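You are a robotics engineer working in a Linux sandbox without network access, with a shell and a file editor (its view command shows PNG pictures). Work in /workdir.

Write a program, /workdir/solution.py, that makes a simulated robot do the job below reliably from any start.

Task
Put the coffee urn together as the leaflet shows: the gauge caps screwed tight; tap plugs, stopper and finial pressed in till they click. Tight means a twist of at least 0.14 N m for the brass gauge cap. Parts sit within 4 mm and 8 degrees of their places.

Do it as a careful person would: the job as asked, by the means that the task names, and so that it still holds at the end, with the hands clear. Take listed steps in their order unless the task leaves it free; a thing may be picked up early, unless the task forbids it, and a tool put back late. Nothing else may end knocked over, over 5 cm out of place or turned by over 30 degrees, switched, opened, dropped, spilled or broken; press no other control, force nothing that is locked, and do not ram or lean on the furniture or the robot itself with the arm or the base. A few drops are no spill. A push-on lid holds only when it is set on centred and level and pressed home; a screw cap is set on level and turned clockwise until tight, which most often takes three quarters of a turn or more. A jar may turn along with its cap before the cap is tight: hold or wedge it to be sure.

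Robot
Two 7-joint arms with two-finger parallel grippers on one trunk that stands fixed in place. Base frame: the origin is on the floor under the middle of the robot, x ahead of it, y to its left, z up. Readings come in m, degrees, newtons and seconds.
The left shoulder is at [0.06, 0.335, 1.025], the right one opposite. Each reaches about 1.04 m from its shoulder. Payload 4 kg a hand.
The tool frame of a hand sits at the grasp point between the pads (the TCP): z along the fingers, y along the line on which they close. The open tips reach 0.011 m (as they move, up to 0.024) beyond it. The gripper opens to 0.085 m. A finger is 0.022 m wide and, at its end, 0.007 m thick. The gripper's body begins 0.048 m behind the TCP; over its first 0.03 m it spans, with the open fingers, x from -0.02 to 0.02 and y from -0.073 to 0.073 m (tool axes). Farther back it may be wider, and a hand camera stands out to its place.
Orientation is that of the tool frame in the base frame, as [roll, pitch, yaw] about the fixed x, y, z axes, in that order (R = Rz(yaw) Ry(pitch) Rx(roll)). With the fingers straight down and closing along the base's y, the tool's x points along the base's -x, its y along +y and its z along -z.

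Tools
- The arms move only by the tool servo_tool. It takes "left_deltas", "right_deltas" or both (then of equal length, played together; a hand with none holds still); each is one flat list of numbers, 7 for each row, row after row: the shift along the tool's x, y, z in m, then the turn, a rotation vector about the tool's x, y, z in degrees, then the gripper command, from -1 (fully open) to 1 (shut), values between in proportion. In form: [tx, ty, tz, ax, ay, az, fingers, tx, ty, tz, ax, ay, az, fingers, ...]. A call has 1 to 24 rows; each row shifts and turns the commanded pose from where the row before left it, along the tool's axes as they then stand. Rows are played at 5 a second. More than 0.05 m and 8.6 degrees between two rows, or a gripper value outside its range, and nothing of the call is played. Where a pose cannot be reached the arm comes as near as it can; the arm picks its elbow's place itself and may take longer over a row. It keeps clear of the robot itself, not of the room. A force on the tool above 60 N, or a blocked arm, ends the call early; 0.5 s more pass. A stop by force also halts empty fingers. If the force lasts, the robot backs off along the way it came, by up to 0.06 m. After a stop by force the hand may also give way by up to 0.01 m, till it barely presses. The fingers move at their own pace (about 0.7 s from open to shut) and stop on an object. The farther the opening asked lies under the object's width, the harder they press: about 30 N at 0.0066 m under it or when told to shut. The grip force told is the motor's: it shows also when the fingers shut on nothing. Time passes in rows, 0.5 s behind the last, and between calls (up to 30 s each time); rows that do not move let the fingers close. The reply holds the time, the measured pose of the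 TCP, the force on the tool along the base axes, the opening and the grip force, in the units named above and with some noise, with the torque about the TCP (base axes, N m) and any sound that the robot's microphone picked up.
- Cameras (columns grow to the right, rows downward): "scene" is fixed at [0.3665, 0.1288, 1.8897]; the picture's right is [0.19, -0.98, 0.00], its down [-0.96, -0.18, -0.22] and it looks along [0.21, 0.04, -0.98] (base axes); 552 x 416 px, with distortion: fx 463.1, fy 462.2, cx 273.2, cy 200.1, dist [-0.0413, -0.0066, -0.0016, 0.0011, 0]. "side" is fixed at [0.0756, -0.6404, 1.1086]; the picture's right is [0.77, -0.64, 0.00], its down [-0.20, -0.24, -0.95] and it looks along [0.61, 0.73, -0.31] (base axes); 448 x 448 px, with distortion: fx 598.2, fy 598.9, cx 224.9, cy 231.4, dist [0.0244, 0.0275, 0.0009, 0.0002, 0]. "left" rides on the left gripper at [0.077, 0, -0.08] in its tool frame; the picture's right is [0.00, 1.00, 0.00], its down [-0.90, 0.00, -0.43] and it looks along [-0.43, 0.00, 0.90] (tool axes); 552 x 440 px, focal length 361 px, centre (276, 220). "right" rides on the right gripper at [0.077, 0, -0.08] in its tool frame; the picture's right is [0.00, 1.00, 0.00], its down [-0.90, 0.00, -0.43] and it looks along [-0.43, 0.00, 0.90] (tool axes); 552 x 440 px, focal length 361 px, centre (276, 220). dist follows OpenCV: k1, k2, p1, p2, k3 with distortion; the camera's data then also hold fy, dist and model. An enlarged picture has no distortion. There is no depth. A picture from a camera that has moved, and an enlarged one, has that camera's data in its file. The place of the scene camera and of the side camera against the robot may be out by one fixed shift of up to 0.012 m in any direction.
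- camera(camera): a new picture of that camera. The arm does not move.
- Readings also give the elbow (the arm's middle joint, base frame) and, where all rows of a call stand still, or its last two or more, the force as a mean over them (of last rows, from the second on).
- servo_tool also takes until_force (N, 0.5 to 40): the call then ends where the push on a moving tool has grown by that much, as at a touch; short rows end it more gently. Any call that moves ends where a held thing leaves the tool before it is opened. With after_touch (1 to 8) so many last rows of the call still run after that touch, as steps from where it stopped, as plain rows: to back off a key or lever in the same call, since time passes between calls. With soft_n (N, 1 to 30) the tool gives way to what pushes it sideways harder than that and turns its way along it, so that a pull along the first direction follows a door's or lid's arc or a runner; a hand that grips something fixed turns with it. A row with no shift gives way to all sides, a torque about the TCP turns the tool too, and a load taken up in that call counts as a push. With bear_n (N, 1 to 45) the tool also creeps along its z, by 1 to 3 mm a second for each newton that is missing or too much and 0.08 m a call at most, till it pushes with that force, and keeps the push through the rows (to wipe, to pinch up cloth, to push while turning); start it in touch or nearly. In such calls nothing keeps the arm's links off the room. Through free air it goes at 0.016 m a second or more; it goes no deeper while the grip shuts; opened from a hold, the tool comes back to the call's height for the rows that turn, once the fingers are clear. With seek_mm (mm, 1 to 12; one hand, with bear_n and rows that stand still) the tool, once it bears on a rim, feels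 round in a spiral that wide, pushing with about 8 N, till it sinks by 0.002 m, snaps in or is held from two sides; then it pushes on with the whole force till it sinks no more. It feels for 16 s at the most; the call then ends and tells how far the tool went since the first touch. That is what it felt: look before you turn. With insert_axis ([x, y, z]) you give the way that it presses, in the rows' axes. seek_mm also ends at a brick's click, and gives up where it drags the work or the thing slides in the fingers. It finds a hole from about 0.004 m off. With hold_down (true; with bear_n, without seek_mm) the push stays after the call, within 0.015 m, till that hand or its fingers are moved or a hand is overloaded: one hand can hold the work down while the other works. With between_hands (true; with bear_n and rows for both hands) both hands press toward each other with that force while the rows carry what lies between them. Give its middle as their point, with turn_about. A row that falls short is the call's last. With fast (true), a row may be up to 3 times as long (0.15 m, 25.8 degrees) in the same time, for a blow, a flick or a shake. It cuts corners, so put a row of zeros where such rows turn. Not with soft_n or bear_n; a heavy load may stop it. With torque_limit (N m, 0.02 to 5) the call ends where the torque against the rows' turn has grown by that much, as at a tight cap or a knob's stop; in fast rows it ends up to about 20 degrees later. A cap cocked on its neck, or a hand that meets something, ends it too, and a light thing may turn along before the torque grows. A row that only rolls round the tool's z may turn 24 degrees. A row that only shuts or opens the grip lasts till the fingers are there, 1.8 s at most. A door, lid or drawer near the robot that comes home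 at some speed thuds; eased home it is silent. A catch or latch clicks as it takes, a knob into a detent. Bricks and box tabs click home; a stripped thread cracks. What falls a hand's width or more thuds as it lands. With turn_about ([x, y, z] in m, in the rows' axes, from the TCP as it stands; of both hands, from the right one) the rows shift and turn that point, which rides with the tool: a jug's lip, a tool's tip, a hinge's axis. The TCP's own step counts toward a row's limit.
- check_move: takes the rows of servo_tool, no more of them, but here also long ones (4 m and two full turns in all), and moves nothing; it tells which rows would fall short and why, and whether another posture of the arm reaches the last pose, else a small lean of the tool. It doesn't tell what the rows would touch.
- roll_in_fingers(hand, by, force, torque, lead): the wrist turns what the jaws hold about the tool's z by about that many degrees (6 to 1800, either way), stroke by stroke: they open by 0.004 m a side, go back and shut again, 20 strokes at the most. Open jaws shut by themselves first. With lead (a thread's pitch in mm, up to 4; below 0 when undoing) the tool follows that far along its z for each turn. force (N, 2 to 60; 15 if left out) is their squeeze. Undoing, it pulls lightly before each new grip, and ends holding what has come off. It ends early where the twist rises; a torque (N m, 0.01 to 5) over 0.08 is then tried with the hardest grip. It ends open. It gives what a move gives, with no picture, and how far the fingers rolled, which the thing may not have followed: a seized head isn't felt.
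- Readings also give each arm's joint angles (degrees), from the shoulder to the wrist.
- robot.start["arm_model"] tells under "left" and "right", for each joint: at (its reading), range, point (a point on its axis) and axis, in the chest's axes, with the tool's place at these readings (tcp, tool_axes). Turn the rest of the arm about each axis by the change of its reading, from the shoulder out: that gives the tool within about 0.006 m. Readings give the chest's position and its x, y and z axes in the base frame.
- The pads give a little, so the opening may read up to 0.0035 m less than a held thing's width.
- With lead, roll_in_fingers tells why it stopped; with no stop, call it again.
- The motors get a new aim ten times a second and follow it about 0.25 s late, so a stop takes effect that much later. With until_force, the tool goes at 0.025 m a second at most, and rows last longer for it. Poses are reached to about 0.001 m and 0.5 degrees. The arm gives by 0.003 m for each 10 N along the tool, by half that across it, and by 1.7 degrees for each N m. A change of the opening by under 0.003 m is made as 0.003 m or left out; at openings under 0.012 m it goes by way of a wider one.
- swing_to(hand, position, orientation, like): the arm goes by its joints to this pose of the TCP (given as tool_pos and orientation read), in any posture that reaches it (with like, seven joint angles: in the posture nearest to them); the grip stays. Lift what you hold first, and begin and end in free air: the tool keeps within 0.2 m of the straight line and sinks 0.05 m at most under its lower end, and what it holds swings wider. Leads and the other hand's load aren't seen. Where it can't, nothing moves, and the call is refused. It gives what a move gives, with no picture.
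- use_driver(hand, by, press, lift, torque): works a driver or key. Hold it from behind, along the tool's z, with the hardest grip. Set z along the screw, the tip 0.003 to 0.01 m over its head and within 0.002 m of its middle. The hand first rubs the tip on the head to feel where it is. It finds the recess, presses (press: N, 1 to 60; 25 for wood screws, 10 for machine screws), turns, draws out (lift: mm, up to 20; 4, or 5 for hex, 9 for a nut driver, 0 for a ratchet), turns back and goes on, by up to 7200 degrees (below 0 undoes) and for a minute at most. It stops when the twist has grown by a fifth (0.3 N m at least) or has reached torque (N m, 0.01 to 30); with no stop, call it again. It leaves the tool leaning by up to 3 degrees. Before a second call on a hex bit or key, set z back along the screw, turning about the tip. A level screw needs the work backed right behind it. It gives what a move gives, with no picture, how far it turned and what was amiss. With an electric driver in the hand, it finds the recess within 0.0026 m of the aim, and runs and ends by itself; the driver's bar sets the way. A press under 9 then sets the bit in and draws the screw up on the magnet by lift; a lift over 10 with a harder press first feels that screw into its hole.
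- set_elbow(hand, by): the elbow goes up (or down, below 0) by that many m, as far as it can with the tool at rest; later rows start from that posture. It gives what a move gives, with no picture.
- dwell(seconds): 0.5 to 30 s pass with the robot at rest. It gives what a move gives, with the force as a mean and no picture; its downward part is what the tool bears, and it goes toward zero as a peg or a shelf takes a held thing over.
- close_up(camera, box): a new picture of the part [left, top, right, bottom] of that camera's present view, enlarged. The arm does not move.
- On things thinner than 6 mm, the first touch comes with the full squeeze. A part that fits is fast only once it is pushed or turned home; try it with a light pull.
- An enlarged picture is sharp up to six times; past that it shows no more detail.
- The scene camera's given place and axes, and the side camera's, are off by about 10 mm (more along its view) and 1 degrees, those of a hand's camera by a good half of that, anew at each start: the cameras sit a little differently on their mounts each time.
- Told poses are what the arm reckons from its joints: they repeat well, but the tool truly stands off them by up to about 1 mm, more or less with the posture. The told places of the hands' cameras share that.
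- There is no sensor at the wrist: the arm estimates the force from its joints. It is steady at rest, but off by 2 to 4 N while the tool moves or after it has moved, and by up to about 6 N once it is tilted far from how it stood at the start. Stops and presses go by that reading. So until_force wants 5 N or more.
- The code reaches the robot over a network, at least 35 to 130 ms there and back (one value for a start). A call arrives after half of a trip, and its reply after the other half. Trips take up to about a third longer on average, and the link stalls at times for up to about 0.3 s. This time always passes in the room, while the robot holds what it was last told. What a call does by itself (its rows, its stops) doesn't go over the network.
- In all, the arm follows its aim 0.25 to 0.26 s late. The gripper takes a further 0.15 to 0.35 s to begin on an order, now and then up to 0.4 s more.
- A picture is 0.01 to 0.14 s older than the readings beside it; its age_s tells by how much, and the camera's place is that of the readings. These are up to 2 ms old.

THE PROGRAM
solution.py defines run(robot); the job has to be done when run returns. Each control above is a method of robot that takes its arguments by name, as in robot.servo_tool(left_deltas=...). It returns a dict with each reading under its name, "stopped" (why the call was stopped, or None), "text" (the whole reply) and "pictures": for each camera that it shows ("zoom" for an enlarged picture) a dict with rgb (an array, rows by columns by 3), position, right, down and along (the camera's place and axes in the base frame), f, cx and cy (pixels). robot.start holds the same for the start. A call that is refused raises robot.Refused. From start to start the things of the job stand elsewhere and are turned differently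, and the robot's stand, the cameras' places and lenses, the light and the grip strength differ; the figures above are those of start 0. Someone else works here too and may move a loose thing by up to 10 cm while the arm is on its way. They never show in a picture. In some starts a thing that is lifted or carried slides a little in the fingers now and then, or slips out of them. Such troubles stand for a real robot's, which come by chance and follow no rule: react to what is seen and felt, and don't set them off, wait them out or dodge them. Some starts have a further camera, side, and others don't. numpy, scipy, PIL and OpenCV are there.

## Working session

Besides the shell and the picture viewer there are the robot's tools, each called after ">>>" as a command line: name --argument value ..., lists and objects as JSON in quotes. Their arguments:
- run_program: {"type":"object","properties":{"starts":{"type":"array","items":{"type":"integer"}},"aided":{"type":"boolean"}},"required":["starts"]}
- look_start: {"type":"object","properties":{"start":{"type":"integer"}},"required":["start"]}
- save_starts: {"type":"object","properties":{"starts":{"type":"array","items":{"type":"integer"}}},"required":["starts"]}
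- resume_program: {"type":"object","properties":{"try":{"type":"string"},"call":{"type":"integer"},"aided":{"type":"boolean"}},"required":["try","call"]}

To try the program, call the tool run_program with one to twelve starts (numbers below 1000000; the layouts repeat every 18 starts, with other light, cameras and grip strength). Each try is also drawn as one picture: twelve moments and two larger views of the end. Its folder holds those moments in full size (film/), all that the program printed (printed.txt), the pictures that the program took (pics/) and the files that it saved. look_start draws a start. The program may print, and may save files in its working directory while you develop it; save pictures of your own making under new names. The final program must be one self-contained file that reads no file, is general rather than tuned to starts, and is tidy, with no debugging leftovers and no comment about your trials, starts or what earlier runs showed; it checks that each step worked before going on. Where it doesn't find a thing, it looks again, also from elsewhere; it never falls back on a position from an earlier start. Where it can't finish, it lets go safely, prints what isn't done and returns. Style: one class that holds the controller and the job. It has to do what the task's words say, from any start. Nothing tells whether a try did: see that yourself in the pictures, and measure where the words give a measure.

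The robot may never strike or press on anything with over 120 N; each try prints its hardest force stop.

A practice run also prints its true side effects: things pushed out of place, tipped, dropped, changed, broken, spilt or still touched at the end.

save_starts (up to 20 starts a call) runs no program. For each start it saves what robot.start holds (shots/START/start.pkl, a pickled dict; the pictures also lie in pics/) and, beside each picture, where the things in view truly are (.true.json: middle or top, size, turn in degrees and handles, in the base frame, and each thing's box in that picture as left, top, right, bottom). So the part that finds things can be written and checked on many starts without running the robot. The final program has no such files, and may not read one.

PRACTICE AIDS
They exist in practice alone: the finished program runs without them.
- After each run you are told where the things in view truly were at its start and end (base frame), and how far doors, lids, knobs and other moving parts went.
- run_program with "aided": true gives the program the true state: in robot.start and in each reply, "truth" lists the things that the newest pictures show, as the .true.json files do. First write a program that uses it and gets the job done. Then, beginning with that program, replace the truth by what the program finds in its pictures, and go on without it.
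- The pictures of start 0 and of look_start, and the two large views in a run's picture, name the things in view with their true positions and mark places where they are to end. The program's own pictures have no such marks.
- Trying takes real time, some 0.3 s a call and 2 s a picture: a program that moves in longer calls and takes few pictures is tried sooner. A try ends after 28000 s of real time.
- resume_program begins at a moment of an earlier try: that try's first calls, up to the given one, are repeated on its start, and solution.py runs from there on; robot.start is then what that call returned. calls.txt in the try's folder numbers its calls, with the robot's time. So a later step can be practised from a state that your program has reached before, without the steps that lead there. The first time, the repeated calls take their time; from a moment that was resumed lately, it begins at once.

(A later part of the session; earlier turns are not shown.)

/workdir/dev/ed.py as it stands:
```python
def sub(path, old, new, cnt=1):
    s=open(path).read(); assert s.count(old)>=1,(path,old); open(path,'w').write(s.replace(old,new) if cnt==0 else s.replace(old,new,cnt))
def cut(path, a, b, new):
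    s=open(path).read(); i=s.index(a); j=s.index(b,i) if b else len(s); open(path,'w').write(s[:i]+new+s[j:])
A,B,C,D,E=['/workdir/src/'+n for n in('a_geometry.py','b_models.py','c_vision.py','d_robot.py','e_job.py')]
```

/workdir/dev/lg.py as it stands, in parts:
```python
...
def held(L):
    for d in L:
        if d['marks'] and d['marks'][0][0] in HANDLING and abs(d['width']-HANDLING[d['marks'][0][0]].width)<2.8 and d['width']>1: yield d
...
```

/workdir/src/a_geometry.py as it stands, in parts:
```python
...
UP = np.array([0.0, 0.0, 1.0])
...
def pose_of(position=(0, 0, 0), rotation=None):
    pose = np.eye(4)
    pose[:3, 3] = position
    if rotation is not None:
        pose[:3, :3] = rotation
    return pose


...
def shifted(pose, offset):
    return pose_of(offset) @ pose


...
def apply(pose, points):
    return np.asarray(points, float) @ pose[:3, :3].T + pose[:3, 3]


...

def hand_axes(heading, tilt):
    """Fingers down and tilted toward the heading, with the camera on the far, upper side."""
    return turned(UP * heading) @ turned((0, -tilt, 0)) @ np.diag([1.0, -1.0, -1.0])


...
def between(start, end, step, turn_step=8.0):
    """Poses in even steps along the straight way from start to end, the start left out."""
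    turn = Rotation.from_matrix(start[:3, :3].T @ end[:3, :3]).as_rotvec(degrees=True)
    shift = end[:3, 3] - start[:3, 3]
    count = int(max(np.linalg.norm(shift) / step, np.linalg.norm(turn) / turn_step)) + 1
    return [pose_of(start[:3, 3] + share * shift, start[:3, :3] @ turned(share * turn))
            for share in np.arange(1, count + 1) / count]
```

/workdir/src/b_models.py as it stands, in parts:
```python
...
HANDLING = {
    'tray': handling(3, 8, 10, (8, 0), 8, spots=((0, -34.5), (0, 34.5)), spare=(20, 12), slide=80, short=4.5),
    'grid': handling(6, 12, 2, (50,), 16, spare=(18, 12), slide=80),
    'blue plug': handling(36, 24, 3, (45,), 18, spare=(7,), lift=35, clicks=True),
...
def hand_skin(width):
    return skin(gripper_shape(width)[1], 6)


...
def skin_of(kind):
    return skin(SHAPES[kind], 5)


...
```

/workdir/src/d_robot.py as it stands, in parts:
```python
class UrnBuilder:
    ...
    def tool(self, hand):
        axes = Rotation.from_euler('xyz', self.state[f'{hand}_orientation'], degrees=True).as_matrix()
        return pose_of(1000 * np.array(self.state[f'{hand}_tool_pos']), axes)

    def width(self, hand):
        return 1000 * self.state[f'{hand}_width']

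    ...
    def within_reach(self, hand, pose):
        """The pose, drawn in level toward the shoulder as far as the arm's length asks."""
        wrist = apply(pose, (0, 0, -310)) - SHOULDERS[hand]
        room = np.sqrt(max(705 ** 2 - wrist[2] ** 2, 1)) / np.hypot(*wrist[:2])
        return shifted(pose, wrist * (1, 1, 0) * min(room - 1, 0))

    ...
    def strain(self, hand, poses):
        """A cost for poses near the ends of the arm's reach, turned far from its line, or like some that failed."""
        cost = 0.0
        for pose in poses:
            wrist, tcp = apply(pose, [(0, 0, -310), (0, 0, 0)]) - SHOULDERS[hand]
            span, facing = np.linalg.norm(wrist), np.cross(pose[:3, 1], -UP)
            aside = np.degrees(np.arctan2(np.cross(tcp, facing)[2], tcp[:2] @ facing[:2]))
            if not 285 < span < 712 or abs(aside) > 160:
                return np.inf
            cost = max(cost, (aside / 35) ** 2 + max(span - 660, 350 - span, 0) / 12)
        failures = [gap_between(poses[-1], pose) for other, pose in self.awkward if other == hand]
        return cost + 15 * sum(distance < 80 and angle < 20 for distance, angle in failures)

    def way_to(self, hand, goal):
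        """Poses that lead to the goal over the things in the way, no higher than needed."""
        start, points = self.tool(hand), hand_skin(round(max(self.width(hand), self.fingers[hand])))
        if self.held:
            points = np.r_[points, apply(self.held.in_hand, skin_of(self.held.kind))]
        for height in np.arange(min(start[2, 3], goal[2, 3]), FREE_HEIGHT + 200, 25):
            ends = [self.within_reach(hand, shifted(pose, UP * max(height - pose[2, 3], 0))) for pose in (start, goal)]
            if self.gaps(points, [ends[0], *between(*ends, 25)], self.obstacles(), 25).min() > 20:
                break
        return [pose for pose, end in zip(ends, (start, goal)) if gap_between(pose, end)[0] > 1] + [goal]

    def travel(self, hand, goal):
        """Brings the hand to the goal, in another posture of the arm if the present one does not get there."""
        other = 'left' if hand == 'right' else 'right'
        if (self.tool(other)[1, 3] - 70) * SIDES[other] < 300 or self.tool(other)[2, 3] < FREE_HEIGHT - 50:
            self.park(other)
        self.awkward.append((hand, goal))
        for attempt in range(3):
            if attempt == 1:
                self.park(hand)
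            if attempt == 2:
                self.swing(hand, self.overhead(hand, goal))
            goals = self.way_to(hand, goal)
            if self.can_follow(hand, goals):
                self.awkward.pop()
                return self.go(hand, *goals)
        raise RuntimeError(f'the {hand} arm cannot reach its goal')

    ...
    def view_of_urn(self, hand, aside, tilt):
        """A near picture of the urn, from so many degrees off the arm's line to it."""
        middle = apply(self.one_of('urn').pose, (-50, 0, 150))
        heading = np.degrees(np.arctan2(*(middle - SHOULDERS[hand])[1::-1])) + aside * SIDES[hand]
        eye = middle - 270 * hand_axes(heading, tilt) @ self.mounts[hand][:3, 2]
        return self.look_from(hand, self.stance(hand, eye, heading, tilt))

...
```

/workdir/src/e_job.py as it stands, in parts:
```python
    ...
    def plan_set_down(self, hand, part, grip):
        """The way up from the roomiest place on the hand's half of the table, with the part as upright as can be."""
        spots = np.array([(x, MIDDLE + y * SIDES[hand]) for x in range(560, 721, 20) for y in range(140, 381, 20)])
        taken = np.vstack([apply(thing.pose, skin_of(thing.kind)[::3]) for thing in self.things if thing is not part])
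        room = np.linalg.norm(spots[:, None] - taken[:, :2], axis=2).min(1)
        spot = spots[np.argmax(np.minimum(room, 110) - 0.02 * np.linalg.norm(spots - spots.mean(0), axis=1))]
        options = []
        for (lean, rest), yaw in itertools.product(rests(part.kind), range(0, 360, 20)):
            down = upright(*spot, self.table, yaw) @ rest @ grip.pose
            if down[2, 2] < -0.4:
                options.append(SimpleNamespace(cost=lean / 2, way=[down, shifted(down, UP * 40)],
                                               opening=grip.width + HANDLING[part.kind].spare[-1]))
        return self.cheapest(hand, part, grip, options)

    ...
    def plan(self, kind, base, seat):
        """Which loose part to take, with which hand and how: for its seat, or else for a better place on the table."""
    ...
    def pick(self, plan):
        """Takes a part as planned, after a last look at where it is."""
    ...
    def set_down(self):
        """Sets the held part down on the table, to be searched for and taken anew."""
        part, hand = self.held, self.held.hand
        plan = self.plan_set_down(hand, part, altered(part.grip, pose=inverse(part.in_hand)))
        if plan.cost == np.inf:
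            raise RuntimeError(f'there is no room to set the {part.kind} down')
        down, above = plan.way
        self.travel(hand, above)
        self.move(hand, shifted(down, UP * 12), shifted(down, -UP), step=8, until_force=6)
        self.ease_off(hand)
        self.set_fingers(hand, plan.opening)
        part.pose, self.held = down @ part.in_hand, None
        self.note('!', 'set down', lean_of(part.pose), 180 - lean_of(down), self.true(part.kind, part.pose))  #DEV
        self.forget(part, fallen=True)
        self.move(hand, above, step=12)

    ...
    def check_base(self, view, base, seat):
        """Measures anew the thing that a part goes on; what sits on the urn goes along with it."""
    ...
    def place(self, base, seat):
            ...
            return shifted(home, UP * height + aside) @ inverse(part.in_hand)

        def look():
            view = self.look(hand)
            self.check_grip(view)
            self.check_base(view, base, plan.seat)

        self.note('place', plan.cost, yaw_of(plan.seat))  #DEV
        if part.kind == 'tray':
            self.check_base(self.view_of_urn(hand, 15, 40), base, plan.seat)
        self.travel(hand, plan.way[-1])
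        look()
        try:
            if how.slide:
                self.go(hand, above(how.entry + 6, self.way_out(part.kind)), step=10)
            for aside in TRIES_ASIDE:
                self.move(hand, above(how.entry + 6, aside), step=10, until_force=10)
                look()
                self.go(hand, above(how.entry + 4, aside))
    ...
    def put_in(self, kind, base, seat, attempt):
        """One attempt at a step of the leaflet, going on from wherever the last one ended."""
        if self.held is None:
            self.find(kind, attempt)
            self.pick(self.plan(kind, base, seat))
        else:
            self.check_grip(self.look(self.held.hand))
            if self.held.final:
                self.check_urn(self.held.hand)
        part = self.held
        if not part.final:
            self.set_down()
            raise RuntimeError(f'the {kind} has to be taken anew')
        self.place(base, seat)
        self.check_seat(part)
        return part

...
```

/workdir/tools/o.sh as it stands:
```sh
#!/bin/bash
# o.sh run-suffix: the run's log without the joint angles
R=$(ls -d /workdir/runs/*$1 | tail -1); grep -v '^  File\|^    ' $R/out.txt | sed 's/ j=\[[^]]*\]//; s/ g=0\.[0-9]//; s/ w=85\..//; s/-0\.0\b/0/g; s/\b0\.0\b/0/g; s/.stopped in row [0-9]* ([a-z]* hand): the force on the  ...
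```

```bash
cd /workdir; cat > /tmp/e.py <<'E'
exec(open('/workdir/dev/ed.py').read())
sub(B,"spare=(20, 12), slide=80","spare=(20, 12), slide=64")
sub(B,"spare=(18, 12), slide=80","spare=(18, 12), slide=64")
sub(D,"if not 285 < span < 712 or","if not (275 if self.held else 285) < span < 712 or")
cut(D,"    def way_to(","    def travel(",'''    def relief(self):
        """For each 5 mm square of the floor, the height above which a hand or its load passes safely."""
        heights = np.full((400, 400), self.table + 30.0)
        for thing in self.things:
            if thing is not self.held:
                points = apply(thing.pose, skin_of(thing.kind))
                np.maximum.at(heights, squares(points), points[:, 2])
        return cv2.dilate(heights, cv2.getStructuringElement(cv2.MORPH_ELLIPSE, (9, 9))) + 20

    def way_to(self, hand, goal):
        """Poses that lead to the goal over the things in the way; a load stays as low as they allow."""
        start, points = self.tool(hand), hand_skin(round(max(self.width(hand), self.fingers[hand])))
        stations, relief = [start, *between(start, goal, 30, 12)], self.relief()
        lowest = np.array([pose[2, 3] for pose in stations])
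        if self.held:
            points = np.r_[points, apply(self.held.in_hand, skin_of(self.held.kind))]
            lowest[1:-1] = lowest.min()
        for _ in range(2):
            clouds = [apply(pose, points) - UP * pose[2, 3] for pose in stations]
            needs = np.pad([(relief[squares(cloud)] - cloud[:, 2]).max() for cloud in clouds], 1)
            heights = np.max([needs[:-2], needs[1:-1], needs[2:], lowest], axis=0)
            heights = np.minimum(np.maximum.accumulate(heights), np.maximum.accumulate(heights[::-1])[::-1])
            stations = [self.within_reach(hand, shifted(pose, UP * (height - pose[2, 3])))
                        for pose, height in zip(stations, heights)]
        places = np.array([pose[:3, 3] for pose in (start, *stations, goal)])
        bends = np.linalg.norm(np.diff(places, 2, axis=0), axis=1) > 4
        steps = np.linalg.norm(places[1:-1, None] - places[[0, -1]], axis=2).min(1) > 2
        return list(itertools.compress(stations, bends & steps)) + [goal]

''')
sub(A,"""def hand_axes(""",'''def squares(points):
    """The rows and columns of the points in a map of the floor with 400 by 400 squares of 5 mm."""
    return tuple(np.clip(points[:, :2].T / 5 + [[50], [200]], 0, 399).astype(int))


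def hand_axes(''')
sub(E,"""        if part.kind == 'tray':
            self.check_base(self.view_of_urn(hand, 15, 40), base, plan.seat)
""","")
sub(E,"""            self.pick(self.plan(kind, base, seat))
""","""            plan = self.plan(kind, base, seat)
            if kind == 'tray':  # The camera faces away from the urn while the tray goes in.
                self.check_base(self.view_of_urn(plan.hand, 15, 40), base, seat)
            self.pick(plan)
""")
sub(E,"""            if down[2, 2] < -0.4:
                options.append(SimpleNamespace(cost=lean / 2, way=[down, shifted(down, UP * 40)],
""","""            next_grasp = pose_of((*spot, self.table + 50), hand_axes(yaw, 90 - lean))
            if down[2, 2] < -0.4:
                cost = lean / 2 + (min(self.strain(hand, [next_grasp]), 40) if 0 < lean < 180 else 0)
                options.append(SimpleNamespace(cost=cost, way=[down, shifted(down, UP * 40)],
""")
sub(E,"for x in range(560, 721, 20)","for x in range(560, 681, 20)")
sub(E,"""        self.travel(hand, above)
""","""        self.travel(hand, above)
        self.awkward.append((hand, above))
""")
E
python3 /tmp/e.py; tools/o.sh 050_start116 | awk '/forced drop seal/{f=1} /pick cap/{if(f)exit} f' | grep -v '^#\|lead' | cut -c1-170 | tail -32; echo; tools/o.sh 050_start117 | awk '/forced drop cap/{f=1} /pick stopper/{if(f)exit} f' | grep -v 'lead' | cut -c1-150 | awk '/pick cap left 41/{f=1} f' | head -50
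```

```text
   place 9.65 30.00
   grip 0.73 | true-est [0.5 -0.1 0.2] tilt 1
   base urn [0.3 0.5 -0.2] -0.14 0.72
   grip 0.74 | true-est [0.6 -0.4 0.5] tilt 0
   base urn [-0.1 0 0.1] -0.23 0.70
   height 0.00 | true-est [0.8 0.6 6.5] tilt 4
   free 14.70 | true-est [0.2 -0.2 -0.5] tilt 0
   seated seal [-0.1 -0.3 -2.0] 0.84 0.77 | true-est [0.3 0.1 1.5] tilt 0 at [-94.0 40.0 199.0] z [195.0 204.0] yaw -99.0
Trying again: there is no room to take the seal.
   examined seal [585.3 92.1 735.8] 90.00 (0.54 0.59) True | true-est [0.7 -0.1 1.2] tilt 0
Trying again: there is no room to take the seal.
   examined seal [585.4 92.5 736.1] 90.00 (0.59 0.73) True | true-est [0.6 -0.5 0.9] tilt 0
Trying again: there is no room to take the seal.
   examined seal [585.3 92.0 737.1] 90.00 (0.69 0.58) True | true-est [0.7 0 -0.1] tilt 0
   pick seal right 138.87 31.70 -89.76 135.00
   ! lean 90.00 final False w 18.70 world 45.00
   before [-0.1 0.2 0] 0.64 | true-est [0.8 -0.2 -0.1] tilt 0
   ! set down 90.00 44.70 | true-est [1.0 -1.0 -0.3] tilt 0
Trying again: the seal has to be taken anew.
   examined seal [723.3 -231.5 729.4] 90.00 (0.66 0.20) True | true-est [-2.3 0.5 -0.4] tilt 0
   pick seal right 59.06 31.70 89.89 90.00
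   ! lean 90.00 final True w 18.70 world 6.88
   before [-3.0 0.8 -0.1] 0.65 | true-est [0.7 -0.2 -0.3] tilt 0
   grip 0.57 | true-est [-0.5 -0.2 -1.2] tilt 0
   place 8.18 30.00
   grip 0.67 | true-est [0.6 -0.1 0] tilt 0
   base urn [0.3 -0.3 -0.3] 0.01 0.76
   grip 0.66 | true-est [0.1 -0.1 -0.7] tilt 0
   base urn [0 0.2 -0.1] -0.09 0.75
   height 0.00 | true-est [1.1 0.2 -3.6] tilt 0
   free 14.70 | true-est [1.2 -0.1 -0.3] tilt 0
   seated seal [1.0 0 -1.0] 0.77 0.71 | true-est [0.2 -0.1 0.7] tilt 0 at [-93.0 -40.0 199.0] z [195.0 204.0] yaw -164.0

   pick cap left 41.55 40.60 -136.38 90.00
   ! lean 90.00 final True w 27.60 world 0.02
#482 t=760 rswing [470.1 -270.4 1120.3] e[0.1 -0.4 0.3][0.3 -0.1 0.1] F[1.0 1.8 -0.1] 
#484 t=765 l [550.2 -25.6 789.9] e[-0.7 -0.7 -0.7][0.1 0.3 -0.1] F[-1.2 -2.2 0.4] w=40.9  p172
   before [-1.1 -1.5 -0.1] 0.43 | true-est [-0.6 1.8 0.3] tilt 0
#486 t=766 l [549.7 -25.4 775.7] e[-0.1 0.9 0.2][-0.1 -0.3 -0.1] F[-1.4 -2.2 -0.2] w=40.9 
#487 t=768 l [550.2 -26.5 750.6] e[0.4 -0.2 0.1][-0.1 -0.2 0.4] F[-0.5 -2.0 0.1] w=40.9 
#488 t=769 l [550.1 -26.6 750.5]  F[-1.0 -1.1 -0.2] w=27.7 g=27.5 
#489 t=771 l [549.7 -25.7 790.5] e[-0.1 0.6 0][-0.3 0.1 0] F[-2.0 -2.5 -0.5] w=27.7 g=27.8  p173
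   grip 0.52 | true-est [-1.1 1.0 0.4] tilt 0
   place 1.46 0.00
#492 t=778 l [605.9 69.1 972.5] e[-0.1 -0.6 0][0.2 0.1 -0.2] F[-2.1 -3.4 1.5] w=27.7 g=27.0  p174
   grip 0.47 | true-est [0.2 -0.1 -1.1] tilt 179
   base urn [-0.2 0 -0.5] 0.06 0.73
#494 t=780 l [606.4 69.5 954.3] e[0.6 -0.2 -0.6][-0.1 -0.5 0.1] F[-3.7 -1.5 1.5] w=27.7 g=28.3  p175
   grip 0.46 | true-est [-0.4 -0.5 -1.0] tilt 179
   base urn [0.5 0.3 0] -0.05 0.75
#496 t=782 l [606.4 69.7 953.7] e[0.1 -0.3 0.7][0.1 0.1 -0.3] F[-3.6 -2.8 2.2] w=27.7 g=27.9 
#497 t=783 l [606.0 70.1 952.1] e[-0.3 0.1 11.1][-0.1 0 -0.2] F[-3.2 -2.6 3.7] w=27.7 g=28.3 [STOP]
   height 19.11 | true-est [-0.9 0 -0.7] tilt 180
#498 t=800 lbear [606.0 73.3 951.7]  F[-4.8 -3.6 9.9] w=27.7 g=28.0 ['the left tool went since the first touch: [0.0001,0.0031,-0.0001]']
#499 t=801 l [608.0 71.4 952.1] e[1.7 1.4 -2.9][0.2 0 1.4] F[-3.7 -1.2 4.8] w=27.7 g=27.8  p176
   grip 0.47 | true-est [-0.9 0.1 -0.7] tilt 180
   base urn [0.1 -0.1 0.3] -0.11 0.74
#501 t=802 l [607.2 71.1 951.9] e[0.9 1.2 -1.3][0.2 -0.1 1.5] F[-4.0 -1.5 6.1] w=27.7 g=28.3 
#502 t=804 l [607.2 71.2 951.6] e[0.9 1.3 10.4][0.1 -0.3 1.5] F[-2.3 -2.6 2.9] w=27.7 g=27.7 [STOP]
   height 18.37 | true-est [-0.2 0.4 -0.3] tilt 180
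#503 t=821 lbear [609.6 72.8 951.2]  F[-4.3 -0.4 9.8] w=27.7 g=27.1 ['the left tool went since the first touch: [0.0027,0.0013,-0.0002]']
#504 t=822 l [605.1 68.8 951.8] e[0.8 -1.1 -3.4][0.2 0 0.6] F[-3.0 -1.5 3.2] w=27.7 g=27.5  p177
   grip 0.47 | true-est [-1.2 0 -0.7] tilt 179
   base urn [0 0.1 -0.1] -0.05 0.74
#506 t=823 l [604.6 68.8 951.5] e[0.5 -1.1 -1.3][0.1 0 0.5] F[-2.1 -1.4 5.9] w=27.7 g=27.7 
#507 t=824 l [604.5 68.9 951.3] e[0.4 -1.0 10.5][-0.2 -0.6 0.5] F[-2.8 -3.0 3.9] w=27.7 g=28.4 [STOP]
   height 18.46 | true-est [-0.7 -0.1 -0.4] tilt 180
#508 t=842 lbear [603.8 71.9 951.2]  F[-4.6 -3.0 10.7] w=27.7 g=27.6 ['the left tool went since the first touch: [-0.0005,0.0032,-0.0002]']
#509 t=842 l [608.7 70.3 951.6] e[0.6 0.4 -3.2][0 0.4 1.1] F[-4.1 -1.7 5.2] w=27.7 g=27.9  p178
   grip 0.47 | true-est [-0.8 0.4 -0.4] tilt 179
   base urn [0 -0.1 0] -0.12 0.72
#511 t=844 l [608.8 70.4 951.3] e[0.8 0.5 -1.5][0.1 0 1.2] F[-4.9 -3.0 8.7] w=27.7 g=27.4 
#512 t=845 l [608.4 69.9 951.2] e[0.4 0 10.4][-0.5 -0.6 0.7] F[-3.0 -2.6 4.1] w=27.7 g=27.9 [STOP]
   height 18.41 | true-est [-0.7 0 -0.4] tilt 179
#513 t=862 lbear [607.9 72.9 950.7]  F[-4.6 -2.2 9.8] w=27.7 g=28.2 ['the left tool went since the first touch: [-0.0006,0.0028,-0.0002]']
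#514 t=863 l [606.5 72.9 951.6] e[0.5 1.0 -3.2][0.1 0.5 1.2] F[-3.8 -2.4 3.4] w=27.7 g=27.7  p179
   grip 0.42 | true-est [-0.8 -0.3 -0.7] tilt 178
   base urn [0 0.3 0] -0.29 0.73
#516 t=865 l [606.5 72.9 951.3] e[0.8 0.7 -1.2][-0.1 0.2 0.9] F[-2.7 -1.7 7.4] w=27.7 g=27.8 
#517 t=866 l [607.2 73.6 950.8] e[1.5 1.4 10.3][-0.6 -0.3 1.0] F[-3.3 -2.1 2.5] w=27.7 g=27.7 [STOP]
   height 18.30 | true-est [-1.7 0.2 -0.2] tilt 179
#518 t=883 lbear [610.1 74.4 950.3]  F[-4.9 0.7 9.4] w=27.7 g=27.3 ['the left tool went since the first touch: [0.0026,0.0014,-0.0001]']
#519 t=884 l [606.2 66.2 951.0] e[0.5 -2.0 -3.5][0.1 0.2 0.5] F[-2.8 -2.0 2.6] w=27.7 g=28.0  p180
```

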